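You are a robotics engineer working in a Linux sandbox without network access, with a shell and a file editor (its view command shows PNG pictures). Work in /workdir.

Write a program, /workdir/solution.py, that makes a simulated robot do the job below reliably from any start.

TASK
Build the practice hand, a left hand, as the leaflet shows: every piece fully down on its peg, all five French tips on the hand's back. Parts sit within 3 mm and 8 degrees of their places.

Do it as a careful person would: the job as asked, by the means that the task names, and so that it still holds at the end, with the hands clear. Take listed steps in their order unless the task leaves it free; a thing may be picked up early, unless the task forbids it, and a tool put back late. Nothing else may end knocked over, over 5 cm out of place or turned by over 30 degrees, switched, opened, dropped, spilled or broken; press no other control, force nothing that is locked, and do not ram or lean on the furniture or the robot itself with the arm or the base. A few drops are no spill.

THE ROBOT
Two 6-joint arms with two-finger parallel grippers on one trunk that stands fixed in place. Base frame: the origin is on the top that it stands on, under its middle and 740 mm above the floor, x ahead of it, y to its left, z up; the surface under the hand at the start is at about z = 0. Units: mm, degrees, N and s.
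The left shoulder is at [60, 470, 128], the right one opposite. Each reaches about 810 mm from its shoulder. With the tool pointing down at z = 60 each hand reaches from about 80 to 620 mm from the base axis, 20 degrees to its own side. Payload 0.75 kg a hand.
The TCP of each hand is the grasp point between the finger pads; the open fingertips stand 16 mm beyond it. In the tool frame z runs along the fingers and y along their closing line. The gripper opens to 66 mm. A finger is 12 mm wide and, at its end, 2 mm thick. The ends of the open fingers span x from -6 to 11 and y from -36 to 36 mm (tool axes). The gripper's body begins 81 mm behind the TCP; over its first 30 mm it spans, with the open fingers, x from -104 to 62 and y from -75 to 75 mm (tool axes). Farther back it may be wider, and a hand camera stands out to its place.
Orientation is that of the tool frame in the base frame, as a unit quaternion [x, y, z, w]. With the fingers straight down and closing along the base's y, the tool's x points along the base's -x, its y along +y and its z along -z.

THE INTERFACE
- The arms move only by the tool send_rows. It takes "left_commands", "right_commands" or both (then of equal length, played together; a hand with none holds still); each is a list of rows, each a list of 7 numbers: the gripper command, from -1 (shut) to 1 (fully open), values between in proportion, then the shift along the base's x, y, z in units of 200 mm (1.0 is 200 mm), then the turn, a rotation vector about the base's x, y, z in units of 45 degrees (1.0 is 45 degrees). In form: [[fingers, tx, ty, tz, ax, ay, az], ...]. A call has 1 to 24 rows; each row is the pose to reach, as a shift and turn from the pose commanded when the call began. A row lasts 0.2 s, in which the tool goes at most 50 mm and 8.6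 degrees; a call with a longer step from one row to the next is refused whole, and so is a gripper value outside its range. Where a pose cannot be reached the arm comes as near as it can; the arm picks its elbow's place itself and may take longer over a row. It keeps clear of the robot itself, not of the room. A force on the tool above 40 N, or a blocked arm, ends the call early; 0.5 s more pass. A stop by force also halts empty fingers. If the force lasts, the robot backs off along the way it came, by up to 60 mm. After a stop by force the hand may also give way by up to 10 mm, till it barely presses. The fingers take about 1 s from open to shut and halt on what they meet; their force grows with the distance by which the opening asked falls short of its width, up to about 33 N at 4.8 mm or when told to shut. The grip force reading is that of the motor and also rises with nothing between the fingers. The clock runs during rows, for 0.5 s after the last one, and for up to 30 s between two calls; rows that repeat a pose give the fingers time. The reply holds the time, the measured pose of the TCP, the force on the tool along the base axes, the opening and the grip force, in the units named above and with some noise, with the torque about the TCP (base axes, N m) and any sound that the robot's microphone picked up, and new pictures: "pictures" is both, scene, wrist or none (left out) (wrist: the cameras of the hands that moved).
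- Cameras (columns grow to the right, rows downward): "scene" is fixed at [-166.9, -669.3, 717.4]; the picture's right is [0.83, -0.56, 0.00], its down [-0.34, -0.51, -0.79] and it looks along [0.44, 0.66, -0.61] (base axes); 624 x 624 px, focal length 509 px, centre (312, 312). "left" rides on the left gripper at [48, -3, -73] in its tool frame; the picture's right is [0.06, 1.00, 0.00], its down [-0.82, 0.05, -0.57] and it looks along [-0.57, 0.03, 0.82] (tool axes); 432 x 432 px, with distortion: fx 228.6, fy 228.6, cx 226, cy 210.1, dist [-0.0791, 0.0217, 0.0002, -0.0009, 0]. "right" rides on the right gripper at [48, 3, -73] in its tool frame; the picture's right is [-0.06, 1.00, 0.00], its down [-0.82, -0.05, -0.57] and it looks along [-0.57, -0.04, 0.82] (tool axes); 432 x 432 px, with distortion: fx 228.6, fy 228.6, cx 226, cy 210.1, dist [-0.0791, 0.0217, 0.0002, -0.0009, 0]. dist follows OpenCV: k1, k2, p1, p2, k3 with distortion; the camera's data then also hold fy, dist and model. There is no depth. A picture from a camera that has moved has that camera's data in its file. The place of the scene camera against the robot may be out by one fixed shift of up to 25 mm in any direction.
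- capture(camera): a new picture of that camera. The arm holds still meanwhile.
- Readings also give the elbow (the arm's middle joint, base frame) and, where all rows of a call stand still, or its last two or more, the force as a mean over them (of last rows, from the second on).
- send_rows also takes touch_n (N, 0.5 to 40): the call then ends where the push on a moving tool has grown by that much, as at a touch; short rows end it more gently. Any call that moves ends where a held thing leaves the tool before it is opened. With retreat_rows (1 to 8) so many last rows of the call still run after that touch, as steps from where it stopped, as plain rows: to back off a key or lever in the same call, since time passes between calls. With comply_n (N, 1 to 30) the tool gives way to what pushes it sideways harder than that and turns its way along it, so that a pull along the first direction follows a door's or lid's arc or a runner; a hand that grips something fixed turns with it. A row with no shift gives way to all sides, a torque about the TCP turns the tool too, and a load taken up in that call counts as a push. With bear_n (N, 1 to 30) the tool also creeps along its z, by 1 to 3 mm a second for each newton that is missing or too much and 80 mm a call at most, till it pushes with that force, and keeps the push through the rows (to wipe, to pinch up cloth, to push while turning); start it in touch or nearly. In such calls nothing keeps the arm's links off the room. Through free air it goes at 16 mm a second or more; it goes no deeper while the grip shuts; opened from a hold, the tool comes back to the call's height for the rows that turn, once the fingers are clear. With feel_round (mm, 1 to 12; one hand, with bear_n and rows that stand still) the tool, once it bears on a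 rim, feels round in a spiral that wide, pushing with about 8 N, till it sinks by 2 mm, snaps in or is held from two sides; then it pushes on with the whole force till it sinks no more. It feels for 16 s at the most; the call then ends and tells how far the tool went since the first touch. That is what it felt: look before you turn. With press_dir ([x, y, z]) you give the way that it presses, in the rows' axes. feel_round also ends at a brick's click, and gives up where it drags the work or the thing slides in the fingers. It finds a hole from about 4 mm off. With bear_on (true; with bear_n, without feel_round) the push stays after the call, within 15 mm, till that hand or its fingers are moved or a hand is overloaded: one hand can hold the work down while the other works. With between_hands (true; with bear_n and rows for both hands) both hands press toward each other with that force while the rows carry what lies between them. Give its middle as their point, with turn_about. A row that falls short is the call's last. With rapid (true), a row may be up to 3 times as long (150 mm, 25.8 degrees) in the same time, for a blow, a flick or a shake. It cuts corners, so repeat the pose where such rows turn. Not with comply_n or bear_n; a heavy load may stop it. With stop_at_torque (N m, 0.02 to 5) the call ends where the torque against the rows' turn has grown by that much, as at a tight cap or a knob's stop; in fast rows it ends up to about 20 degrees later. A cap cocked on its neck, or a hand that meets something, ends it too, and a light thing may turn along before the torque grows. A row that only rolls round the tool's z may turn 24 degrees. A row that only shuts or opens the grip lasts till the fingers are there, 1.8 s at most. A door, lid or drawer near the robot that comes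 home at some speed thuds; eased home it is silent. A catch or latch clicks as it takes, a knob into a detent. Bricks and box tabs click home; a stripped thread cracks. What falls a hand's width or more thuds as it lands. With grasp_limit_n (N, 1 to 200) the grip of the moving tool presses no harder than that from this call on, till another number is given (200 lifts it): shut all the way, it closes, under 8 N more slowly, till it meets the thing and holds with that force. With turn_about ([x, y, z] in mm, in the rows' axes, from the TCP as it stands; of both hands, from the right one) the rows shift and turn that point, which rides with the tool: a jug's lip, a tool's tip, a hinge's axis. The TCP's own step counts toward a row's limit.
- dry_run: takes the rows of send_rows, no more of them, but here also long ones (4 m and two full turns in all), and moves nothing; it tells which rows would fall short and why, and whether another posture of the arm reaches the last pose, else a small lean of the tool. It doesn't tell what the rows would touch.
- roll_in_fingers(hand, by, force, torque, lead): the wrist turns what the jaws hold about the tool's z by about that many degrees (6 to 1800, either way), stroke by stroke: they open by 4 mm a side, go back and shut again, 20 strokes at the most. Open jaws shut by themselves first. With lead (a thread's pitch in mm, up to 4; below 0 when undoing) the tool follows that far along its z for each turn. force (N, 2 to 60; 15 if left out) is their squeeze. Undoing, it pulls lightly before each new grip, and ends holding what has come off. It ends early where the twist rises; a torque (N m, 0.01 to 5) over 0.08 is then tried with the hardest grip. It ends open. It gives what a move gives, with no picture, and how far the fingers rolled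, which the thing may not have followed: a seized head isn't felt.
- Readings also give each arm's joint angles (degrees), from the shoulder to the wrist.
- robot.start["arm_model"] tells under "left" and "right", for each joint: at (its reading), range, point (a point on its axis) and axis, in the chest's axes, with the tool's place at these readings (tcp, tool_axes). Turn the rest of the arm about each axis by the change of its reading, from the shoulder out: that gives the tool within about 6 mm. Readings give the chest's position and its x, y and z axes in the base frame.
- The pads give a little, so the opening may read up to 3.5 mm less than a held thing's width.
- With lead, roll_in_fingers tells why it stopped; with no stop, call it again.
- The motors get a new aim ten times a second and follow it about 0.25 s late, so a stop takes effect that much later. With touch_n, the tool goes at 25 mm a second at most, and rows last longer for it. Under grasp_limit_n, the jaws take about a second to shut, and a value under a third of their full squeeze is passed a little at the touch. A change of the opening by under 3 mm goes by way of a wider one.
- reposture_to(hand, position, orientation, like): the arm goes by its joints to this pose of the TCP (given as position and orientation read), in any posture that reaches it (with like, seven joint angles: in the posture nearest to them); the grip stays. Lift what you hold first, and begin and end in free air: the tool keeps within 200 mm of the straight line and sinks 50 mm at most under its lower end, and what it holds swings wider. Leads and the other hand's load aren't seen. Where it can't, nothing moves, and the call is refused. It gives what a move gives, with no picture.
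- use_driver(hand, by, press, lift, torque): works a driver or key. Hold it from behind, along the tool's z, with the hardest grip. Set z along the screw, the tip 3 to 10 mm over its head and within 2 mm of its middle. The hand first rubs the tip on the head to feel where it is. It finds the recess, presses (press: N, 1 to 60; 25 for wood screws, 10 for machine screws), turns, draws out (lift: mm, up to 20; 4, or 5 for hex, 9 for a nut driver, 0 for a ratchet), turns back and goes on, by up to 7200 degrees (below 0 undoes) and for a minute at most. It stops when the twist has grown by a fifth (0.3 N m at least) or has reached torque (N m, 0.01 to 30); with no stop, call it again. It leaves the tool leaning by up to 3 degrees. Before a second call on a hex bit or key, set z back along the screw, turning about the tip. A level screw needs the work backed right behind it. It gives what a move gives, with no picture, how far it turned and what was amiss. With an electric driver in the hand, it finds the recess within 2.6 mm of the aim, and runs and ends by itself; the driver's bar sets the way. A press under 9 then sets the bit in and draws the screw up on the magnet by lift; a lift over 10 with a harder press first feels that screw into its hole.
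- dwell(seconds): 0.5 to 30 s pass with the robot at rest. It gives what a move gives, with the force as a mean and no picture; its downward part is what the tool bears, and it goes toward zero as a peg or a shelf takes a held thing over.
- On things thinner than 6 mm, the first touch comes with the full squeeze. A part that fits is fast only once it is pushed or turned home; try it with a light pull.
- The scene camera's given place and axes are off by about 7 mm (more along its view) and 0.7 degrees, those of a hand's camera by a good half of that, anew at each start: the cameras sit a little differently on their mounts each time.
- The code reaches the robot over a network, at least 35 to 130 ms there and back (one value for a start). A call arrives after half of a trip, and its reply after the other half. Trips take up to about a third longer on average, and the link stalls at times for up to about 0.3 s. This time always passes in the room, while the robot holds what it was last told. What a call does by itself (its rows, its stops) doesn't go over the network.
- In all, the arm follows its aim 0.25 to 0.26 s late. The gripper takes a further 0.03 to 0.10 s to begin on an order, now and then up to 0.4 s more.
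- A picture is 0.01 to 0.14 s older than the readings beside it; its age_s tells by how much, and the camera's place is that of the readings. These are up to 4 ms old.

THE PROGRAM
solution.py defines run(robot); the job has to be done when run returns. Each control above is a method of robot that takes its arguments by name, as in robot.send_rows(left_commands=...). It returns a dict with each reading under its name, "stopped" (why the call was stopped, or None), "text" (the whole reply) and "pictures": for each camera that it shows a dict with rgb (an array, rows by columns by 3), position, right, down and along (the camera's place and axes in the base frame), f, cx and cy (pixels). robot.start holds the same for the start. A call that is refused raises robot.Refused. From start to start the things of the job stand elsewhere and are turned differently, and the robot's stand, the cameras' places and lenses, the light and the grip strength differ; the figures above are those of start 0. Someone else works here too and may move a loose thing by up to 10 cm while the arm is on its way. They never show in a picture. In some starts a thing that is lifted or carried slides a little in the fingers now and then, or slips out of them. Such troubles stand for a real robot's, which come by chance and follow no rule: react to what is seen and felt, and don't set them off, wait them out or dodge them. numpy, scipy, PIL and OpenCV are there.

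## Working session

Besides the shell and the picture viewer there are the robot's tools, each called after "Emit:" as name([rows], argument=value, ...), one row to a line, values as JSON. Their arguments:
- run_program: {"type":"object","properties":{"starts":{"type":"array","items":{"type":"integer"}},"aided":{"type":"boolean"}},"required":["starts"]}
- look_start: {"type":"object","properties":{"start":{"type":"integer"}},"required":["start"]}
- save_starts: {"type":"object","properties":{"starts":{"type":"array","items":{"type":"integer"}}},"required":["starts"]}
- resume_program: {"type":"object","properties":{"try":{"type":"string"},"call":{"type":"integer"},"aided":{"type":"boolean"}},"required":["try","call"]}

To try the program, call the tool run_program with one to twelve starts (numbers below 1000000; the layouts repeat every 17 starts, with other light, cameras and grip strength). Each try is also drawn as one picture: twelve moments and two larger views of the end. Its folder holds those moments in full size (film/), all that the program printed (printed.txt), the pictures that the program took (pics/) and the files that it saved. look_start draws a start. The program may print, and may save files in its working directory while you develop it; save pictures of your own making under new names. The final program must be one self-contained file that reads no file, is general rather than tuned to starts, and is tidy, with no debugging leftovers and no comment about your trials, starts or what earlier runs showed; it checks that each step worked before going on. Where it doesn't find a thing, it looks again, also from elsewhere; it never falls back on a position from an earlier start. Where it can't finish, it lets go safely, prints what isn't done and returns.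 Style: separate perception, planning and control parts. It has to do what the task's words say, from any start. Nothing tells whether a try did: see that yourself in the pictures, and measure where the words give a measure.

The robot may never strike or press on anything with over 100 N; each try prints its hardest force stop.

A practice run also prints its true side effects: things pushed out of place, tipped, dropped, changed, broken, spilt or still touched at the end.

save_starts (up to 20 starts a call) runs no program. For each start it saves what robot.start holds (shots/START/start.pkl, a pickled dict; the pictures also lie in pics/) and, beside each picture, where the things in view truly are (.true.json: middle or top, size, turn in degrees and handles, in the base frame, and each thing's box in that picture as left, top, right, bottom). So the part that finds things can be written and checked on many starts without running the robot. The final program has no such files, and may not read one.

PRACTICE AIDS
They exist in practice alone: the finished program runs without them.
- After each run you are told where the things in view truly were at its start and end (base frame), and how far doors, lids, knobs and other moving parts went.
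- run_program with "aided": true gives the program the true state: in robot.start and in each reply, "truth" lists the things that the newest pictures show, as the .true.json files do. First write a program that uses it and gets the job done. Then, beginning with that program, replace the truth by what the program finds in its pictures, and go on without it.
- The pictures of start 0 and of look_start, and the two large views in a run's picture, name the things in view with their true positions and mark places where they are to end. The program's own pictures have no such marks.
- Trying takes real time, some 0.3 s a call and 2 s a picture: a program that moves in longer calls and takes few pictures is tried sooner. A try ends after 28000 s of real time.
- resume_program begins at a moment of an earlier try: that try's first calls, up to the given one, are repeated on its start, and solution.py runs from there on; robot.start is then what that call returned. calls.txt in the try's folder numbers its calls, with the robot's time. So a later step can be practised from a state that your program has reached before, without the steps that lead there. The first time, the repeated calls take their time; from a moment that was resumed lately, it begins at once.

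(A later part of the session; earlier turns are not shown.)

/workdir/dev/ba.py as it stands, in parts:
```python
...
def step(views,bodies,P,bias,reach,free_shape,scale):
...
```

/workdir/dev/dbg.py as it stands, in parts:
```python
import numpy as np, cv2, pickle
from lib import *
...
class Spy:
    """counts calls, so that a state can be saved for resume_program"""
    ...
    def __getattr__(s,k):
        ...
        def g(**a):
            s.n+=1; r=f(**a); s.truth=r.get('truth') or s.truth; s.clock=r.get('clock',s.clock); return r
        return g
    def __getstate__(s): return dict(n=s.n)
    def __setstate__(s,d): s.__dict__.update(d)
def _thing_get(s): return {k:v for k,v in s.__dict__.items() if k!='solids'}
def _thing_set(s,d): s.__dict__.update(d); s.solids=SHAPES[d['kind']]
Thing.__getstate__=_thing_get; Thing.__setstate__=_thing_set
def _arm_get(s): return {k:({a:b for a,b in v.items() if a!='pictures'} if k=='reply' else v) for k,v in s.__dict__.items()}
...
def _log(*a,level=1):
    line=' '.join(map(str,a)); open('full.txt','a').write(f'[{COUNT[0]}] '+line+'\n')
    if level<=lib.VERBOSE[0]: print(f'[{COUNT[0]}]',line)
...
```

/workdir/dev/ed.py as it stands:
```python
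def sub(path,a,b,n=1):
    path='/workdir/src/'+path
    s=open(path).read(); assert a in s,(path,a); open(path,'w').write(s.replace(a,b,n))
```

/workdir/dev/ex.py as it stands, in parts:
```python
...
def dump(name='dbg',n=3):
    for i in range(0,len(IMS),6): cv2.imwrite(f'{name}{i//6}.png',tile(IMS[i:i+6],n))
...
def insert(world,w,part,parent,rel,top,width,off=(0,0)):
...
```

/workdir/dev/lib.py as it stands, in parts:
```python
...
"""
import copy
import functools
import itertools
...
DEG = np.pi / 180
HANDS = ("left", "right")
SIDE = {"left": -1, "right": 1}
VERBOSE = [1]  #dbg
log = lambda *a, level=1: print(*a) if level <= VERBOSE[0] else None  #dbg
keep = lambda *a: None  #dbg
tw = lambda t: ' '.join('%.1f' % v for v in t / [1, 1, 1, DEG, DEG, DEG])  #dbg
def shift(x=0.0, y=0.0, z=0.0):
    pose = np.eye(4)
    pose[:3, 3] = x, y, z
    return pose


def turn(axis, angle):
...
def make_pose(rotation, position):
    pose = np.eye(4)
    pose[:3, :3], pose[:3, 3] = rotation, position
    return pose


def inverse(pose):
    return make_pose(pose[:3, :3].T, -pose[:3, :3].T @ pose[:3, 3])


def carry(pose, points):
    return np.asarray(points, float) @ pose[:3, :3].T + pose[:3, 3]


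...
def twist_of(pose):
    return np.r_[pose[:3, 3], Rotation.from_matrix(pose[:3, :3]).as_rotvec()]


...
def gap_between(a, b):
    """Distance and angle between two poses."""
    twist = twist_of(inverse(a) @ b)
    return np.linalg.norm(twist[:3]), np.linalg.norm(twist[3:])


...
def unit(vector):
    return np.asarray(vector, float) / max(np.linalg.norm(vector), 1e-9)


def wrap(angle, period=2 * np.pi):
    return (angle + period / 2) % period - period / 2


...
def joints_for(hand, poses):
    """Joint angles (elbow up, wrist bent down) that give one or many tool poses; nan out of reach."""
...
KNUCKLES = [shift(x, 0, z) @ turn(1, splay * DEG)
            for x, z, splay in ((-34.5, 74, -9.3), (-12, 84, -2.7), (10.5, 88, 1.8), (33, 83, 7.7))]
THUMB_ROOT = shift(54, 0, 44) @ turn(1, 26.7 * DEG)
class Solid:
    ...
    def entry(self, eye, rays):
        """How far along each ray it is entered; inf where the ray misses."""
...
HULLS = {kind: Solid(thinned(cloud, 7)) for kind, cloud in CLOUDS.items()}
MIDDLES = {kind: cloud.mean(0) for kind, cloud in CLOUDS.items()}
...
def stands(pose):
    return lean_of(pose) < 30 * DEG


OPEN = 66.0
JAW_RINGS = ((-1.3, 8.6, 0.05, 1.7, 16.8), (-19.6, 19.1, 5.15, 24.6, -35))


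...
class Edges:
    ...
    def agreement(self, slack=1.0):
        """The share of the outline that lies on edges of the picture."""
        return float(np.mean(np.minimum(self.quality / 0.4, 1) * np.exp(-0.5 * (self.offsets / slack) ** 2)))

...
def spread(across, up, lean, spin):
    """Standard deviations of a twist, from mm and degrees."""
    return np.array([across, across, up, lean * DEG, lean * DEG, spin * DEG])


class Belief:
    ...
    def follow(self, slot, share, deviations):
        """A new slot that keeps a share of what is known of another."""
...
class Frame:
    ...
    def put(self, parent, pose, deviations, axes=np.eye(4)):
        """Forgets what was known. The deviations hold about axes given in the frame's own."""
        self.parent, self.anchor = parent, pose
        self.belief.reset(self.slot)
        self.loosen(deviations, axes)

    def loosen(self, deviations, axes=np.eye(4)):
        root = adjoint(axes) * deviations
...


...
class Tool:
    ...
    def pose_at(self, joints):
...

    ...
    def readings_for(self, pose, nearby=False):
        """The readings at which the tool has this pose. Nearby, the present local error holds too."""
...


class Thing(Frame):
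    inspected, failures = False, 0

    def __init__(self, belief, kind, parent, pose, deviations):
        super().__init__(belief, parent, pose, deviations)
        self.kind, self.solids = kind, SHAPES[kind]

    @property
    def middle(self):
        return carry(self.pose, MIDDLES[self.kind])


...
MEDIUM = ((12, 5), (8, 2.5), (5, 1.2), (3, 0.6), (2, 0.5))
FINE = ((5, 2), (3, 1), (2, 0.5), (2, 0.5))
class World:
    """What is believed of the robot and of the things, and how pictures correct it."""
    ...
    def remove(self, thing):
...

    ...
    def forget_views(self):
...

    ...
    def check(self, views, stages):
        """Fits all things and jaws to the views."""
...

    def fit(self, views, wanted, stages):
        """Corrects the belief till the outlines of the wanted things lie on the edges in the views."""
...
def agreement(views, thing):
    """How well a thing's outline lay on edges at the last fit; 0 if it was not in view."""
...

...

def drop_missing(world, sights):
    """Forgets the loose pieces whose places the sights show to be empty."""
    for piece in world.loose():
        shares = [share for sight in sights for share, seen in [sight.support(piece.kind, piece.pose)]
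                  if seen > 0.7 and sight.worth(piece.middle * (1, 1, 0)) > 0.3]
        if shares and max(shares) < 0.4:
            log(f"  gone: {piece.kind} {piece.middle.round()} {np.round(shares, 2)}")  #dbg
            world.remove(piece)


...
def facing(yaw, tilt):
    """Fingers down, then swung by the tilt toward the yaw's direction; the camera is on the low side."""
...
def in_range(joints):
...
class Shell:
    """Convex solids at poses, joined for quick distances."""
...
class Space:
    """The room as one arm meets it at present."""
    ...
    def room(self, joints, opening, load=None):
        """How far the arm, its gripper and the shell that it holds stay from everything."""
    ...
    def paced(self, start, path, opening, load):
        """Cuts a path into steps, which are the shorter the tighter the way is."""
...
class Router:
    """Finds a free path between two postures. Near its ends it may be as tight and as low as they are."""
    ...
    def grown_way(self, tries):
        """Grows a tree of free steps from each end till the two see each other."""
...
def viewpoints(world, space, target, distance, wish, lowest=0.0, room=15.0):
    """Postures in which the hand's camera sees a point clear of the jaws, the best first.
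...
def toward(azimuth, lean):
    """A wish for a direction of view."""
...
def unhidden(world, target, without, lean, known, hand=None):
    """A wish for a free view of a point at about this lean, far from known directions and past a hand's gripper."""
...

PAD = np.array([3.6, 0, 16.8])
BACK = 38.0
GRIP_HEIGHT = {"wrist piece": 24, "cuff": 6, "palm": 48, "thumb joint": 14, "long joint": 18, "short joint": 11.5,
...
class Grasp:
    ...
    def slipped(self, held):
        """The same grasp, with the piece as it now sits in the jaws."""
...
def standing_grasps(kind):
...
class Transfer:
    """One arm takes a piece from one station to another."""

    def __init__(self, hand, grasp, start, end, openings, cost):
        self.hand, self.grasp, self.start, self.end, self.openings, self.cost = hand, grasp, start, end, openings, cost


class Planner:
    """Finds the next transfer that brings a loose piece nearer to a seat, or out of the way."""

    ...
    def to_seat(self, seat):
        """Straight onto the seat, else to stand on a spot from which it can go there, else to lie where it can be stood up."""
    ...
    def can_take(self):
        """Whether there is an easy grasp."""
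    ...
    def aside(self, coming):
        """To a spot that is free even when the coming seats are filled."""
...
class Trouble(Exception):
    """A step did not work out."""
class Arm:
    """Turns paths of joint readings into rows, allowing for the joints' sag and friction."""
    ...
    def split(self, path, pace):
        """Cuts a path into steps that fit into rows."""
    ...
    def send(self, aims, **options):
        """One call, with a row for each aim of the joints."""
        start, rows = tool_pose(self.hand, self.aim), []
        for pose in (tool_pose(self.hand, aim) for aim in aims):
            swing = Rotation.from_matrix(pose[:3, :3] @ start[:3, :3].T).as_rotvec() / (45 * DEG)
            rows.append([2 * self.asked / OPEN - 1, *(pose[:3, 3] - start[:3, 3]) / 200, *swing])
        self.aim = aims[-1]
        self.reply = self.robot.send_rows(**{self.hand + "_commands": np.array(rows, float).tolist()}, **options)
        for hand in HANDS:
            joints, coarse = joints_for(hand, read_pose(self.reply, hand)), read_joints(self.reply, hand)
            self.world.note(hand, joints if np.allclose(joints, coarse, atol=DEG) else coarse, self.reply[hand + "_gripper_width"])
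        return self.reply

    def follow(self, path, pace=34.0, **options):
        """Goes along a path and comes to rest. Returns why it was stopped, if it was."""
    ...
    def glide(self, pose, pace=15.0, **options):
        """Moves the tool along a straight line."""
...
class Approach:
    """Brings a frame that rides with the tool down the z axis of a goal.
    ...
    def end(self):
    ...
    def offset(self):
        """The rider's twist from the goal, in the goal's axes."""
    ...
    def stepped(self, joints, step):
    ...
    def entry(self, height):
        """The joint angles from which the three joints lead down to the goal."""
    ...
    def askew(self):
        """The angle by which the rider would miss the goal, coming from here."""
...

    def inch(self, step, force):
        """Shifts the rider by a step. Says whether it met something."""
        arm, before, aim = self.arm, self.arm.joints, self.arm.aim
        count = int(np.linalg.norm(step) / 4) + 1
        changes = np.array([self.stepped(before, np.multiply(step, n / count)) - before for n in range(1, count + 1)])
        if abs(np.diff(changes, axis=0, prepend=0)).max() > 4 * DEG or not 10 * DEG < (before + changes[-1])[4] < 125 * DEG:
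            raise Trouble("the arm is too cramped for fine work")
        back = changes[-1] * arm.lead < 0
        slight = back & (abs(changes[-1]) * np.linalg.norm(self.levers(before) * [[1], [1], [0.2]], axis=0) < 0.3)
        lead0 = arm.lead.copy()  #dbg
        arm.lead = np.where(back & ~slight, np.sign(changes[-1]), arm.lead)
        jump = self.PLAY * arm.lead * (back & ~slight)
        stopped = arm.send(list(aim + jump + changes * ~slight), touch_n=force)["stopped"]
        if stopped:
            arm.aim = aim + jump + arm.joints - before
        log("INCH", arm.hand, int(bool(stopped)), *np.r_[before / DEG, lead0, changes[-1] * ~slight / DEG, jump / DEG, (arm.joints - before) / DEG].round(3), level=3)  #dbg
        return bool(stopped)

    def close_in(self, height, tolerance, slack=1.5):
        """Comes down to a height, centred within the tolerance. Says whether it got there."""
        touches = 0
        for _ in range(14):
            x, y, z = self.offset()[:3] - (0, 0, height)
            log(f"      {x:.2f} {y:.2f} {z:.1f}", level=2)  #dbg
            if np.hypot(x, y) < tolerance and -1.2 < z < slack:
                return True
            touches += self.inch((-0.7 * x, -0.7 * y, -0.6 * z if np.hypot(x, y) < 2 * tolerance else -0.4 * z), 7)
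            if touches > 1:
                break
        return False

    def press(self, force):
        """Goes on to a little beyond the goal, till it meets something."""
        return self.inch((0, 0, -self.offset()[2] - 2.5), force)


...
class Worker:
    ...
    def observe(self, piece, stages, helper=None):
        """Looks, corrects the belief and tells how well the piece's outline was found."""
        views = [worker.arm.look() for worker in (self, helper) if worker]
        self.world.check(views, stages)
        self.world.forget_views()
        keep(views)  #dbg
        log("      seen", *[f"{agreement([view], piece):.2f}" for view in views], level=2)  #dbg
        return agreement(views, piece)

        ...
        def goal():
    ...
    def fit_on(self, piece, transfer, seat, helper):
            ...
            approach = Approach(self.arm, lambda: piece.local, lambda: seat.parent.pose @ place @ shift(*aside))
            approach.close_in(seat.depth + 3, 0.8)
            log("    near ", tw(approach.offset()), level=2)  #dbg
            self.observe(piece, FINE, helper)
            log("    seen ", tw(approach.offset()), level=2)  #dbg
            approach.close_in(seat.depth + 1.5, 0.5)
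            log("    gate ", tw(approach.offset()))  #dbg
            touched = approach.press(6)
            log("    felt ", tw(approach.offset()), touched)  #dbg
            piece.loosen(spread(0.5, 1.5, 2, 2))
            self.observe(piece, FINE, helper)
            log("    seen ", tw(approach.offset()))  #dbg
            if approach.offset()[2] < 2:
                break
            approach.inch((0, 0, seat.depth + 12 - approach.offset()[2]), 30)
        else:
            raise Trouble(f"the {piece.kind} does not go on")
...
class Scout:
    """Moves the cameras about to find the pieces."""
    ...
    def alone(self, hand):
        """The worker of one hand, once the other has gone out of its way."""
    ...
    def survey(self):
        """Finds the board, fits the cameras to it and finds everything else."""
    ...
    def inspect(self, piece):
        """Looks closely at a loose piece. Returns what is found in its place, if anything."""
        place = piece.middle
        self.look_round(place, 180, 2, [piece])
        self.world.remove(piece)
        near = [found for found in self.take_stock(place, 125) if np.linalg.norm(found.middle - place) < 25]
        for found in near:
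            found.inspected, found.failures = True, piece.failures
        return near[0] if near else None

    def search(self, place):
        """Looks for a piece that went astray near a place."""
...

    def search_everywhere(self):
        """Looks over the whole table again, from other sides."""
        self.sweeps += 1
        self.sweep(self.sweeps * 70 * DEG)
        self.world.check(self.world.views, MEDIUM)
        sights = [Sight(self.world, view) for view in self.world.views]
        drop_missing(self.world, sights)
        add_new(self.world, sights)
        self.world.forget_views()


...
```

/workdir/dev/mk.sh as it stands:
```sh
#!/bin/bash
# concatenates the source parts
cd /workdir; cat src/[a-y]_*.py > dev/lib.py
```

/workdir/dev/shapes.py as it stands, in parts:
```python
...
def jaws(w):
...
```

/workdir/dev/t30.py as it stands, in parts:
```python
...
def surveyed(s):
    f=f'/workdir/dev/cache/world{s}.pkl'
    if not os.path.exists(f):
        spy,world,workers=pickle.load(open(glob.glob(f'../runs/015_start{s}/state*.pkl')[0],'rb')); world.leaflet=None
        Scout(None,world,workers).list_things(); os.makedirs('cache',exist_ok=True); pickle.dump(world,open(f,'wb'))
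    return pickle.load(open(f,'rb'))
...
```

```bash
cd /workdir; cat > src/m_moves.py <<'E'
class Lost(Trouble):
    """A piece is not where it was believed to be."""


class Worker:
    """One arm that finds its way round the room and handles pieces."""

    def __init__(self, robot, world, hand):
        self.world, self.hand, self.tool, self.arm = world, hand, world.tools[hand], Arm(robot, world, hand)
        self.home = joints_for(hand, shift(270, -420 * SIDE[hand], 290) @ facing(0, 0))

    @property
    def held(self):
        return next((thing for thing in self.world.things if thing.parent is self.tool), None)

    def grips(self):
        return self.held is not None and self.arm.opening > 2.5

    def load(self):
        return Shell([(HULLS[self.held.kind], self.held.local)]) if self.held else None

    def expect(self, stopped):
        if stopped:
            raise Trouble(f"the {self.hand} arm was stopped: {stopped}")

    def travel(self, joints, opening=None, space=None, patient=False):
        """Goes there, and sets the jaws, if there is a free way."""
        arm, space, load = self.arm, space or Space(self.world, self.hand), self.load()
        opening = arm.asked if opening is None else opening
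        early = opening <= arm.asked or space.room(arm.joints, opening) > 8
        if abs(joints - arm.joints).max() > 2.5 * DEG:
            widest = max(arm.opening, opening * early)
            path = Router(space, arm.joints, joints, widest, load).path(patient)
            if path is None:
                return False
            arm.asked = opening if early else arm.asked
            self.expect(arm.follow(space.paced(arm.joints, path, widest, load)))
            if abs(joints - arm.joints).max() > 4 * DEG:
                log("    short", ((joints - arm.joints) / DEG).round(), (joints / DEG).round(), arm.reply["text"][:300])  #dbg
                raise Trouble(f"the {self.hand} arm fell short")
        if arm.asked != opening:
            arm.fingers(opening)
        return True

    def go(self, joints, opening=None):
        if not in_range(joints) or not self.travel(joints, opening, patient=True):
            log("    no way", (self.arm.joints / DEG).round(), (joints / DEG).round(), [round(Space(self.world, self.hand).room(q, self.arm.asked, self.load())) for q in (self.arm.joints, joints)])  #dbg
            raise Trouble(f"the {self.hand} arm finds no way")

    def park(self):
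        self.go(self.home)

    def face(self, target, distance, wish, lowest=0.0, room=15.0):
        """Goes to where the camera sees a point, if it can."""
        space = Space(self.world, self.hand)
        postures = list(itertools.islice(viewpoints(self.world, space, np.array(target), distance, wish, lowest, room), 3))
        return any(self.travel(joints, OPEN, space) for joints in postures) or any(self.travel(joints, OPEN, space, True) for joints in postures[:1])

    def line_up(self, approach, height):
        """Turns the tool till the approach will end square to its goal."""
        space = Space(self.world, self.hand)
        for _ in range(2):
            log(f"    askew {approach.askew() / DEG:.1f}", tw(approach.offset()), level=2)  #dbg
            if approach.askew() > 12 * DEG:
                self.go(approach.entry(height))
            elif approach.askew() > 1.8 * DEG:
                self.expect(self.arm.follow([approach.entry(height)], pace=12))
        if space.room(approach.end(), self.arm.opening) < -1.5:
            raise Trouble(f"the {self.held.kind} sits badly in the jaws")

    def observe(self, piece, stages, helper=None):
        """Looks, corrects the belief and tells how well the piece's outline was found."""
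        views = [worker.arm.look() for worker in (self, helper) if worker]
        self.world.forget_views()
        if self.held and not self.grips():
            raise Lost(f"the {piece.kind} has slipped out of the jaws")
        self.world.check(views, stages)
        keep(views)  #dbg
        log("      seen", *[f"{agreement([view], piece):.2f}" for view in views], level=2)  #dbg
        return views

    def take(self, piece, transfer):
        """Grips a loose piece and lifts it."""
        grasp, grip = transfer.grasp, shift(*PAD) @ turn(0, np.pi)
        planned = transfer.start.pose @ grasp.pose @ grip
        spot = carry(grasp.pose, PAD)
        approach = Approach(self.arm, lambda: grip, lambda: make_pose(planned[:3, :3], carry(piece.pose, spot)))
        self.go(approach.entry(BACK), transfer.openings[0])
        piece.loosen(spread(1, 0, 0, 1))
        for stages, height, tolerance, slack in ((MEDIUM, 12, 2, 4), (FINE, 0, 1, 1.5)):
            if agreement(self.observe(piece, stages), piece) < 0.35:
                raise Lost(f"the {piece.kind} is no longer there")
            approach.close_in(height, tolerance, slack)
        log("    grasp", tw(approach.offset()))  #dbg
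        if np.linalg.norm(approach.offset()[:3]) > 3:
            raise Trouble(f"the jaws did not get round the {piece.kind}")
        self.arm.fingers(0)
        log(f"    width {self.arm.opening} of {grasp.width:.1f}")  #dbg
        if not max(-7, 2.5 - grasp.width) < self.arm.opening - grasp.width < 4:
            raise Lost(f"the jaws did not close on the {piece.kind}")
        piece.put(self.tool, inverse(self.tool.pose) @ piece.pose, spread(1, 1, 2, 4), shift(*spot))
        self.observe(piece, FINE)
        self.expect(self.arm.glide(shift(z=25) @ self.tool.pose))
        self.check_hold()
        log("    hold", tw(twist_of(inverse(shift(*PAD)) @ piece.local @ grasp.pose @ shift(*PAD))))  #dbg

    def check_hold(self):
        """Measures anew how the piece sits in the jaws."""
        piece, view = self.held, self.arm.look()
        self.world.forget_views()
        if not self.grips():
            raise Lost(f"the {piece.kind} has slipped out of the jaws")
        score = refit_held(self.world, view, piece)
        keep([view])  #dbg
        if score < 0.3:
            raise Lost(f"the {piece.kind} is not seen in the jaws")

    def lift(self, height):
        """Raises the held piece along its own axis."""
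        self.arm.glide(self.held.pose @ shift(z=height) @ inverse(self.held.local), pace=6)

    def back_off(self):
        """Draws the jaws back from whatever is near them."""
        if Space(self.world, self.hand).room(self.arm.joints, self.arm.opening) < 15:
            self.expect(self.arm.glide(self.tool.pose @ shift(z=-BACK)))

    def put_down(self, transfer, sure=True):
        """Sets the held piece on a free spot. Unless sure of the hold, it goes by feel."""
        piece, station = self.held, transfer.end
        level = inverse(station.pose) @ shift(*carry(station.pose, MIDDLES[piece.kind]))
        approach = Approach(self.arm, lambda: piece.local @ level, lambda: station.pose @ level)
        self.go(approach.entry(25))
        if sure:
            self.check_hold()
            self.line_up(approach, 25)
        approach.close_in(3, 2.5)
        approach.press(4)
        log("    down", tw(approach.offset()))  #dbg
        pose = shift(*approach.offset()[:2]) @ station.pose
        self.arm.fingers(transfer.openings[1])
        piece.put(None, pose, spread(2, 0.3, 0.5, 4))
        self.back_off()


class Fitting:
    """Pushes a held piece down on its peg, while the other arm's camera watches from the side."""
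    AIMS = [(0, 0)] * 5 + [(0.9, 0), (-0.9, 0), (0, 0.9), (0, -0.9), (0, 0)]

    def __init__(self, worker, helper, seat, transfer):
        self.world, self.worker, self.helper, self.seat, self.transfer = worker.world, worker, helper, seat, transfer
        self.piece, self.aim = worker.held, (0, 0)
        self.place = seat.place @ turn(2, np.pi * (gap_between(seat.pose, transfer.end.pose)[1] > 90 * DEG))
        self.approach = Approach(worker.arm, lambda: self.piece.local, lambda: seat.parent.pose @ self.place @ shift(*self.aim))

    def height(self):
        return (inverse(self.seat.pose) @ self.piece.pose)[2, 3]

    def look(self, doubt, stages=FINE):
        """Looks from both sides, allowing for so much movement of the piece."""
        self.piece.loosen(doubt)
        views = self.worker.observe(self.piece, stages, self.helper)
        log("    seen ", tw(twist_of(inverse(self.seat.parent.pose @ self.place) @ self.piece.pose)), f"{agreement(views, self.seat.parent):.2f}", level=2)  #dbg
        return agreement(views, self.piece)

    def arrive(self):
        worker, seat, approach, high = self.worker, self.seat, self.approach, self.seat.depth + 27
        worker.go(approach.entry(high) if seat.rise <= high + 1 else worker.tool.readings_for(self.transfer.end.above @ inverse(self.piece.local)))
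        worker.check_hold()
        if seat.rise > high + 1:
            worker.expect(worker.arm.glide(worker.tool.pose_at(approach.entry(high)), touch_n=12))
        worker.line_up(approach, high)
        approach.close_in(seat.depth + 12, 1.5, 4)
        mouth = carry(seat.pose, (0, 0, seat.depth + 4))
        own = unit(mouth - self.world.cameras[worker.hand].pose[:3, 3])
        wish = unhidden(self.world, mouth, [self.piece, seat.parent], 70 * DEG, [own], worker.hand)
        if not any(self.helper.face(mouth, distance, wish, 60, 25) for distance in (190, 240)):
            self.helper = None
        if self.look(spread(0.3, 0.3, 1, 1)) < 0.45:
            worker.check_hold()
            self.look(spread(0.3, 0.3, 1, 1))

    def try_on(self):
        """Centres the piece over the peg and presses. Tells whether it went well on."""
        approach, depth = self.approach, self.seat.depth
        if approach.askew() > 2.2 * DEG:
            approach.close_in(depth + 10, 3, 4)
            self.worker.line_up(approach, depth + 12)
        approach.close_in(depth + 4, 1.0, 2.5)
        self.look(spread(0.2, 0.2, 0.5, 0.5))
        approach.close_in(depth + 2.5, 0.7, 2)
        log("    gate ", tw(approach.offset()), bool(self.helper))  #dbg
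        for force in (6, 8, 12, 16):
            touched = approach.press(force)  #dbg
            if 0:  #dbg
              approach.press(force)
            x, y, z = approach.offset()[:3]
            log("    felt ", tw(approach.offset()), touched)  #dbg
            if z < 0.8 or abs(z - depth) < 1.3 and (force > 6 or np.hypot(x, y) > 1):
                break
        self.look(spread(0.5, 1.5, 2, 2))
        if self.height() < max(2, 0.5 * depth):
            return True
        approach.inch((0, 0, depth + 6 - self.height()), 30)
        return False

    def release(self):
        """Lets go. A piece that then does not sit fully down is gripped again and pressed."""
        worker, piece, seat = self.worker, self.piece, self.seat
        for again in (True, True, False):
            worker.arm.fingers(self.transfer.openings[1])
            piece.put(seat.parent, self.place @ shift(z=max(self.height(), 0) / 2), spread(0.5, 2, 1.2, 3))
            score = self.look(np.zeros(6), MEDIUM)
            log("    left ", tw(twist_of(inverse(self.place) @ piece.local)), f"{score:.2f}")  #dbg
            if self.height() < 1.5 or not again:
                break
            worker.arm.fingers(0)
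            piece.put(worker.tool, inverse(worker.tool.pose) @ piece.pose, spread(0.5, 0.5, 1, 2))
            self.approach.press(16)
        worker.back_off()
        if self.look(spread(0.2, 0.5, 0.5, 1)) < 0.3:
            raise Lost(f"the {piece.kind} did not stay on")

    def carry_out(self):
        self.arrive()
        for self.aim in self.AIMS:
            if self.try_on():
                return self.release()
        raise Trouble(f"the {self.piece.kind} does not go on")


E
cat > /tmp/e.py <<'E'
import sys; sys.path.insert(0,'/workdir/dev')
from ed import sub
sub('m_moves.py','''            touched = approach.press(force)  #dbg
            if 0:  #dbg
              approach.press(force)
''','''            approach.press(force)
''')
sub('m_moves.py','tw(approach.offset()), touched)','tw(approach.offset()), bool(approach.arm.reply["stopped"]))')
sub('m_moves.py','''        """Looks, corrects the belief and tells how well the piece's outline was found."""''','''        """Looks and corrects the belief. Returns the views."""''')
sub('f_finding.py','''def drop_missing(''','''def refit_held(world, view, piece):
    """Fits a held piece anew, as it may have slid or swung between the jaws. Tells how well its outline was found."""
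    belief, pad, anchor, tries = world.belief, shift(*PAD), piece.anchor, []
    piece.loosen(np.array([1.5, 0.2, 1.5, 1.5 * DEG, 4 * DEG, 1.5 * DEG]), inverse(piece.local) @ pad)
    before, down = (belief.mean.copy(), belief.cov.copy()), unit(-piece.parent.pose[2, :3] * (1, 0, 1))
    for slide, swing in ((0, 0), (4, 0), (8, 0), *((0, way * angle) for angle in (10, 20, 32, 45, 60, 75) for way in (-1, 1))):
        belief.mean[:], belief.cov[:] = before
        piece.anchor = shift(*slide * down) @ pad @ turn(1, swing * DEG) @ inverse(pad) @ anchor
        world.check([view], MEDIUM)
        tries.append((agreement([view], piece) - 0.06 * bool(tries), piece.anchor, belief.mean.copy(), belief.cov.copy()))
        if tries[0][0] > 0.5:
            break
    score, piece.anchor, belief.mean[:], belief.cov[:] = max(tries, key=lambda entry: entry[0])
    log("      held", *[f"{entry[0]:.2f}" for entry in tries], level=2)  #dbg
    if len(tries) > 1: world.fit([view], [piece], FINE[-1:])  #dbg
    return score


def drop_missing(''')
sub('i_grasps.py','PAD = np.array([3.6, 0, 16.8])\n','')
sub('b_models.py','OPEN = 66.0\n','OPEN = 66.0\nPAD = np.array([3.6, 0, 16.8])\n')
sub('k_control.py','''        self.aim = aims[-1]
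        self.reply = self.robot.send_rows(**{self.hand + "_commands": np.array(rows, float).tolist()}, **options)
''','''        try:
            self.reply = self.robot.send_rows(**{self.hand + "_commands": np.array(rows, float).tolist()}, **options)
        except self.robot.Refused as refusal:
            raise Trouble(f"a move was refused: {refusal}") from refusal
        self.aim = aims[-1]
''')
sub('k_control.py','''    def inch(self, step, force):
        """Shifts the rider by a step. Says whether it met something."""
        arm, before, aim = self.arm, self.arm.joints, self.arm.aim
        count = int(np.linalg.norm(step) / 4) + 1
        changes = np.array([self.stepped(before, np.multiply(step, n / count)) - before for n in range(1, count + 1)])
''','''    def inch(self, step, force):
        """Shifts the rider by a step, of which the part sideways comes first. Says whether it met something."""
        arm, before, aim = self.arm, self.arm.joints, self.arm.aim
        count = int(np.linalg.norm(step) / 4) + 1
        changes = np.array([self.stepped(before, np.multiply(step, (1, 1, n / count))) - before for n in range(1, count + 1)])
''')
sub('k_control.py','''            if np.hypot(x, y) < tolerance and -1.2 < z < slack:
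                return True
            touches += self.inch((-0.7 * x, -0.7 * y, -0.6 * z if np.hypot(x, y) < 2 * tolerance else -0.4 * z), 7)
            if touches > 1:
                break
        return False
''','''            if touches > 1 or np.hypot(x, y) < tolerance and -slack < z < slack:
                break
            share = 0 if -slack < z < 0 else 0.6 if np.hypot(x, y) < 2 * tolerance else 0.4
            touches += self.inch((-0.7 * x, -0.7 * y, -share * z), 7)
''')
sub('k_control.py','centred within the tolerance. Says whether it got there.','give or take the slack, and centred within the tolerance.')
sub('k_control.py','''        return self.inch((0, 0, -self.offset()[2] - 2.5), force)
''','''        x, y, z = self.offset()[:3]
        self.inch((-0.6 * x, -0.6 * y, -z - 2.5), force)
''')
s=open('/workdir/src/n_scout.py').read()
s=s.replace('''    def search_everywhere(self):''','''    def look_at_hand(self, stand):
        """Views of the practice hand from the robot's side and from both ends."""
        for hand in HANDS:
            worker = self.alone(hand)
            for azimuth, lean in ((15, 60), (65, 50)):
                if worker.face(carry(stand.pose, (0, 0, 150)), 260, toward(SIDE[hand] * azimuth * DEG, lean * DEG), 100, 25):
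                    worker.arm.look()
        views = self.world.views
        self.world.forget_views()
        return views

    def search_everywhere(self):''')
open('/workdir/src/n_scout.py','w').write(s)
E
python /tmp/e.py
cat > src/p_job.py <<'E'
# ========================================================================================= the job


class Seat:
    """The place of a piece on the one below it, which is given by its seat."""

    def __init__(self, name, kind, below, place, depth, rise=38.0):
        self.name, self.kind, self.below, self.place, self.depth, self.rise = name, kind, below, place, depth, rise
        self.piece = None

    @property
    def parent(self):
        return self.below.piece

    @property
    def pose(self):
        return (self.parent or self.below).pose @ self.place

    def fault(self):
        """What is wrong here, if anything."""
        if self.piece is None:
            return "is not on"
        x, y, z, *angles = twist_of(inverse(self.place) @ self.piece.local)
        if np.linalg.norm([x, y, z]) > 2.5 or abs(wrap(np.linalg.norm(angles), np.pi)) > 8 * DEG:
            return "does not sit right"
        return None


def leaflet_seats(stand):
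    """The seats in the leaflet's order."""
    base, fingers = Seat("base", "stand", None, None, 0), ("little", "ring", "middle", "index")
    base.piece = stand
    wrist = Seat("wrist piece", "wrist piece", base, shift(z=18), 18, 45)
    cuff = Seat("cuff", "cuff", base, shift(z=17.8), 0, 85)
    palm = Seat("palm", "palm", wrist, shift(z=44), 18, 45)
    thumb = Seat("thumb joint", "thumb joint", palm, THUMB_ROOT, 12)
    longs = [Seat(f"{name} finger's long joint", "long joint", palm, place, 11) for name, place in zip(fingers, KNUCKLES)]
    shorts = [Seat(f"{name} finger's short joint", "short joint", below, shift(z=36), 11) for name, below in zip(fingers, longs)]
    tips = [Seat(f"{name} fingertip", "fingertip", below, shift(z=21), 11) for name, below in zip(fingers, shorts)]
    return [wrist, cuff, palm, thumb, *longs, *shorts, Seat("thumb tip", "thumb tip", thumb, shift(z=28), 12), *tips]


class Job:
    """Decides what to do next, and deals with what goes wrong."""
    TRIES_A_SEAT, ROUNDS = 16, 3

    def __init__(self, robot):
        self.world = World(robot.start)
        self.workers = {hand: Worker(robot, self.world, hand) for hand in HANDS}
        self.scout = Scout(robot, self.world, self.workers)
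        self.seats, self.astray = [], []

    def empty_seats(self):
        return [seat for seat in self.seats if seat.piece is None]

    def fresh_look(self, piece):
        """What stands in a loose piece's place, seen from close by; or None."""
        place, found = piece.middle, self.scout.inspect(piece)
        if found is None and len(self.world.loose()) < len(self.empty_seats()):
            self.astray.append(place)
        return found

    def find(self, kind):
        """A loose piece of this kind, freshly looked at; or None, after a step of the search for one."""
        loose = self.world.loose()
        pieces = [piece for piece in loose if piece.kind == kind]
        spare = [piece for piece in loose if sum(other.kind == piece.kind for other in loose) >
                 sum(seat.kind == piece.kind for seat in self.empty_seats())]
        doubtful = [piece for piece in spare if not piece.inspected]
        if self.astray:
            self.scout.search(self.astray.pop())
        elif pieces:
            found = self.fresh_look(min(pieces, key=lambda piece: (piece.failures // 2, not piece.under_way, not stands(piece.pose))))
            return found if found and found.kind == kind else None
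        elif doubtful:
            self.fresh_look(min(doubtful, key=lambda piece: stands(piece.pose)))
        else:
            self.scout.search_everywhere()
        return None

    def move(self, piece, transfer, seat=None):
        """Carries out a transfer. If that fails, the hand is freed again."""
        log("MOVE", seat and seat.name, piece.kind, piece.middle.round(), stands(piece.pose), transfer.hand, f"{transfer.cost:.1f}", "seat" if transfer.end.seat else stands(transfer.end.pose))  #dbg
        worker, piece.under_way = self.scout.alone(transfer.hand), seat is not None
        try:
            worker.take(piece, transfer)
            if transfer.end.seat:
                Fitting(worker, next(other for other in self.workers.values() if other is not worker), seat, transfer).carry_out()
                seat.piece = piece
            else:
                worker.put_down(transfer)
        except Trouble as trouble:
            print(f"{seat.name if seat else piece.kind}: {trouble}")
            log("    TROUBLE", trouble)  #dbg
            piece.failures += 1
            self.free_hand(worker, piece, transfer, isinstance(trouble, Lost))
            if seat and piece.parent is seat.parent and piece in self.world.things:
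                seat.piece = piece

    def free_hand(self, worker, piece, transfer, lost):
        """Puts down what the hand still grips, draws it back and notes where to look for a lost piece."""
        worker.arm.fingers(worker.arm.asked)
        if worker.grips():
            if transfer.end.seat and np.linalg.norm((piece.pose - transfer.end.pose)[:2, 3]) < 25:
                worker.lift(max(np.linalg.norm((transfer.end.above - transfer.end.pose)[:3, 3]) - (inverse(transfer.end.pose) @ piece.pose)[2, 3], 1))
            refuge = not lost and Planner(self.world, piece).refuge(worker.hand, transfer.grasp.slipped(piece))
            for way in filter(None, (refuge, transfer.undone())):
                with contextlib.suppress(Trouble):
                    if worker.grips():
                        worker.put_down(way, sure=way is refuge)
        gone = worker.held or lost and worker.arm.asked == 0 or lost and piece.parent
        if gone or lost:
            self.astray.append(piece.middle)
        if worker.held:
            piece.put(None, piece.pose, spread(1, 1, 1, 1))
        worker.arm.fingers(max(worker.arm.asked, transfer.openings[0]))
        try:
            worker.back_off()
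        finally:
            if gone or lost:
                self.world.remove(piece)

    def set_aside(self, piece):
        """Moves a loose piece to a free spot, if it can."""
        piece = self.fresh_look(piece)
        transfer = piece and Planner(self.world, piece).aside(self.empty_seats())
        if transfer:
            self.move(piece, transfer)

    def hemmed_in(self):
        """A loose piece that the growing hand would put out of reach; or None."""
        for piece in self.world.loose():
            seats = self.empty_seats()
            last = max([0] + [n for n, seat in enumerate(seats) if seat.kind == piece.kind])
            if last and piece.failures < 3 and np.linalg.norm((piece.pose - self.world.stand.pose)[:2, 3]) < 200:
                if not Planner(self.world, piece, seats[:last]).can_take() and Planner(self.world, piece).can_take():
                    return piece
        return None

    def advance(self, seat):
        """Brings a piece onto the seat, or a step nearer to it."""
        piece = self.hemmed_in()
        if piece:
            piece.failures += 1
            return self.set_aside(piece)
        piece = self.find(seat.kind)
        transfer = piece and Planner(self.world, piece).to_seat(seat)
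        if transfer:
            self.move(piece, transfer, seat)
        elif piece:
            log("NOPLAN", piece.kind, piece.middle.round())  #dbg
            piece.failures += 2
            near = [other for other in self.world.loose() if other is not piece and np.linalg.norm(other.middle - piece.middle) < 110]
            if near:
                self.set_aside(min(near, key=lambda other: np.linalg.norm(other.middle - piece.middle)))
        return None

    def fill(self, seat):
        sweeps = self.scout.sweeps
        for _ in range(self.TRIES_A_SEAT):
            if seat.piece or not seat.parent or self.scout.sweeps > sweeps + 2:
                break
            try:
                self.advance(seat)
            except Trouble as trouble:
                print(f"{seat.name}: {trouble}")
                log("    TROUBLE2", trouble)  #dbg
                self.world.forget_views()

    def review(self):
        """Looks over the hand, and empties the seats whose pieces are not seen on them."""
        views, filled = self.scout.look_at_hand(self.world.stand), [seat for seat in self.seats if seat.piece]
        for seat in filled:
            seat.piece.loosen(spread(0.3, 1, 0.7, 1.5))
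        self.world.check(views, MEDIUM)
        keep(views)  #dbg
        log("REVIEW", len(views), *[f"{agreement(views, seat.piece):.2f}" for seat in filled])  #dbg
        for seat in filled if len(views) > 1 else ():
            if seat.parent is None or agreement(views, seat.piece) < 0.2:
                self.world.remove(seat.piece)
                seat.piece = None

    def build(self):
        self.scout.survey()
        self.seats = leaflet_seats(self.world.stand)
        for _ in range(self.ROUNDS):
            for seat in self.seats:
                self.fill(seat)
            self.review()
            if not self.empty_seats():
                break

    def finish(self):
        """Leaves both hands open and clear, and says what is not done."""
        for worker in self.workers.values():
            with contextlib.suppress(Trouble):
                if worker.grips():
                    refuge = Planner(self.world, worker.held).refuge(worker.hand, standing_grasps(worker.held.kind)[0].slipped(worker.held))
                    if refuge:
                        worker.put_down(refuge, sure=False)
                worker.go(worker.home, OPEN)
        faults = [f"the {seat.name} {seat.fault()}" for seat in self.seats if seat.fault()]
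        print("The practice hand is built." if self.seats and not faults else "Not done: " + ("; ".join(faults) or "the whole hand"))


def run(robot):
    job = Job(robot)
    try:
        job.build()
    except (Trouble, np.linalg.LinAlgError, ValueError) as trouble:
        print(f"Giving up: {trouble}")
    job.finish()
E
cat > /tmp/e.py <<'E'
import sys; sys.path.insert(0,'/workdir/dev')
from ed import sub
sub('a_geometry.py','import copy\n','import contextlib\nimport copy\n')
sub('d_belief.py','inspected, failures = False, 0','inspected, under_way, failures = False, False, 0')
sub('n_scout.py','found.inspected, found.failures = True, piece.failures','found.inspected, found.under_way, found.failures = True, piece.under_way, piece.failures')
sub('i_grasps.py','''hand, grasp, start, end, openings, cost

''','''hand, grasp, start, end, openings, cost

    def undone(self):
        return Transfer(self.hand, self.grasp, self.end, self.start, self.openings[::-1], self.cost)

''')
E
python /tmp/e.py; bash dev/mk.sh; cd dev; python -c "import lib"; python -m pyflakes lib.py 2>&1 | head
```

```text
python3.13: No module named pyflakes
```

```bash
cd /workdir; cat > /tmp/e.py <<'E'
import sys; sys.path.insert(0,'/workdir/dev')
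from ed import sub
s=open('/workdir/src/p_job.py').read()
a=s.index('        worker, piece.under_way = self.scout.alone'); b=s.index('    def set_aside')
s=s[:a]+'''        worker, piece.under_way, self.transfer = self.scout.alone(transfer.hand), seat is not None, transfer
        try:
            worker.take(piece, transfer)
            if transfer.end.seat:
                Fitting(worker, next(other for other in self.workers.values() if other is not worker), seat, transfer).carry_out()
            else:
                worker.put_down(transfer)
        except Trouble as trouble:
            print(f"{seat.name if seat else piece.kind}: {trouble}")
            log("    TROUBLE", trouble, worker.tool.pose[:3, 3].round())  #dbg
            piece.failures += 1
            self.free_hand(piece, isinstance(trouble, Lost))
        if seat and piece.parent is seat.parent and piece in self.world.things:
            seat.piece = piece

    def free_hand(self, piece, lost):
        """Puts down what the hand still grips, draws it back and notes where to look for a lost piece."""
        transfer, worker = self.transfer, self.workers[self.transfer.hand]
        worker.arm.fingers(worker.arm.asked)
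        if worker.grips():
            worker.lift_off(transfer.end)
            refuge = None if lost else Planner(self.world, piece).refuge(worker.hand, transfer.grasp.slipped(piece))
            for way, sure in ((refuge, True), (refuge, False), (transfer.undone(), False)):
                if way and worker.grips():
                    with contextlib.suppress(Trouble):
                        worker.put_down(way, sure)
        if lost or worker.held:
            self.astray.append(piece.middle)
            self.world.remove(piece)
        if worker.arm.asked == 0 or Space(self.world, worker.hand).room(worker.arm.joints, worker.arm.opening) < 15:
            worker.arm.fingers(max(worker.arm.asked, transfer.openings[0]))
            with contextlib.suppress(Trouble):
                worker.back_off()

'''+s[b:]
a=s.index('            with contextlib.suppress(Trouble):\n                if worker.grips():\n                    refuge'); b=s.index('        faults = ')
s=s[:a]+'''            if worker.held:
                self.free_hand(worker.held, False)
            with contextlib.suppress(Trouble):
                worker.go(worker.home, OPEN)
'''+s[b:]
s=s.replace('self.seats, self.astray = [], []','self.seats, self.astray, self.transfer = [], [], None')
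open('/workdir/src/p_job.py','w').write(s)
sub('m_moves.py','''    def lift(self, height):
        """Raises the held piece along its own axis."""
        self.arm.glide(self.held.pose @ shift(z=height) @ inverse(self.held.local), pace=6)

    def back_off(self):
        """Draws the jaws back from whatever is near them."""
        if Space(self.world, self.hand).room(self.arm.joints, self.arm.opening) < 15:
            self.expect(self.arm.glide(self.tool.pose @ shift(z=-BACK)))
''','''    def lift_off(self, station):
        """Raises the held piece if it is at or just over a station."""
        x, y, z = (inverse(station.above) @ self.held.pose)[:3, 3]
        if station.seat and np.hypot(x, y) < 20 and z < 0:
            with contextlib.suppress(Trouble):
                self.arm.glide(shift(*-z * station.pose[:3, 2]) @ self.tool.pose, pace=6)

    def back_off(self):
        """Draws the jaws straight back, unless that would bring the arm up against something."""
        space, back = Space(self.world, self.hand), self.tool.pose @ shift(z=-BACK)
        here, there = (space.room(joints, self.arm.opening) for joints in (self.arm.joints, self.tool.readings_for(back)))
        if there > min(here, 0) - 3:
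            self.expect(self.arm.glide(back))
''')
E
python /tmp/e.py; bash dev/mk.sh
cat > solution.py <<'E'
import sys; sys.path.insert(0,'/workdir/dev')
from dbg import *
drive(globals())
E
cat >> dev/dbg.py <<'E'
class OutOfTime(BaseException): pass
def drive(g,limit=2700):
    def run(robot):
        lib.VERBOSE[0]=0
        spy=Spy(robot); spy.limit=limit; job=Job(spy); fill,advance,T=job.fill,Job.advance,[]; n=[0]
        def adv(self,seat):
            n[0]+=1; _log('STATE',n[0],round(spy.clock),spy.n,level=3); pickle.dump((spy,job),open(f'adv{n[0]}.pkl','wb'))
            if spy.clock>limit: raise OutOfTime
            try: return advance(self,seat)
            except Trouble: raise
            except Exception:
                _log('BUG',traceback.format_exc()[-700:],level=3); raise Trouble('bug')
        Job.advance=adv
        try: job.build()
        except BaseException as e:
            _log('BUG',traceback.format_exc()[-700:],level=3); print('ended by',type(e).__name__)
        job.finish(); pickle.dump((spy,job),open('end.pkl','wb')); print('cpu',round(time.process_time()))
    g['run']=run
E
python - <<'E'
import re
s=open('/workdir/dev/dbg.py').read()
s=s.replace("s.clock=r.get('clock',s.clock); return r","s.clock=r.get('clock',s.clock)\n            t=r.get('text','')\n            for m in re.findall(r'[^\\n]*(?:sound|heard|thud|click)[^\\n]*',t): _log('    SOUND',m[:120],level=3)\n            if r.get('stopped') and 'touch' not in r['stopped']: _log('    STOP',r['stopped'][:160],level=3)\n            return r")
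s=s.replace('import numpy as np, cv2, pickle','import numpy as np, cv2, pickle, re')
open('/workdir/dev/dbg.py','w').write(s)
E
cat > dev/summ.py <<'E'
import sys,re,glob
brief='-b' in sys.argv
for d in [d for f in sys.argv[1:] if f[0]!='-' for d in sorted(glob.glob(f'/workdir/runs/{f}'))]:
    out=[]; cur=['']
    for l in open(f'{d}/full.txt'):
        if not l.startswith('['): continue
        n,l=l.split(' ',1); w=l.split()
        if not w: continue
        if w[0]=='MOVE': cur=[n+' '+re.sub(r"[\[\]'(),]|finger's | joint|True",'',' '.join(w[1:])).replace('. ',' ')]; out.append(cur)
        elif w[0]=='gate': cur.append('g' if brief else 'g(%s)'%','.join(w[1:3]+w[6:7]))
        elif w[0]=='felt' and not brief: cur.append('f(%s)'%','.join(w[1:4]))
        elif w[0]=='left': cur.append('L(%s)'%','.join(w[3:4]+w[6:8]))
        elif w[0]=='hold' and max(abs(float(v)) for v in w[1:])>6: cur.append('H(%s)'%','.join(w[1:]))
        elif w[0]=='down': cur.append('D(%s)'%','.join(w[1:6]))
        elif w[0] in('no','gone:','TROUBLE','TROUBLE2','STOP','SOUND','short'): cur.append('!'+' '.join(w)[:110])
        elif w[0] in('BUG','NOPLAN','REVIEW'): out.append([n+'!'+' '.join(w)[:130]])
    print(d[14:],len(out),'gates',sum(x[0]=='g' for c in out for x in c[1:]))
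    for c in out:
        if not brief or '!' in ''.join(c) or 'H(' in ''.join(c) or len(c)>5 or 'False' in c[0]: print(' ',*c)
E
cd dev; python - <<'E'
from dbg import *
import time
spy,job=pickle.load(open('/workdir/runs/021_start6/seat2.pkl','rb'))
w=job.world; k=job.workers['left']; t=time.time()
print([(q/DEG).round() for q in Router(Space(w,'left'),k.arm.joints,k.home,66,None).path(True)],time.time()-t)
R=Router(Space(w,'left'),k.arm.joints,k.home,66,None); R.margin,R.widening=22,.15; t=time.time(); print([(q/DEG).round() for q in R.grown_way(700)],time.time()-t)
E
```

```text
[array([  85.,    6.,  144., -117.,   66.,  128.]), array([ 13., -26., 103.,  -0., 103.,  13.])] 6.0126097202301025Traceback (most recent call last):
  File "<stdin>", line 6, in <module>
TypeError: 'NoneType' object is not iterable
```

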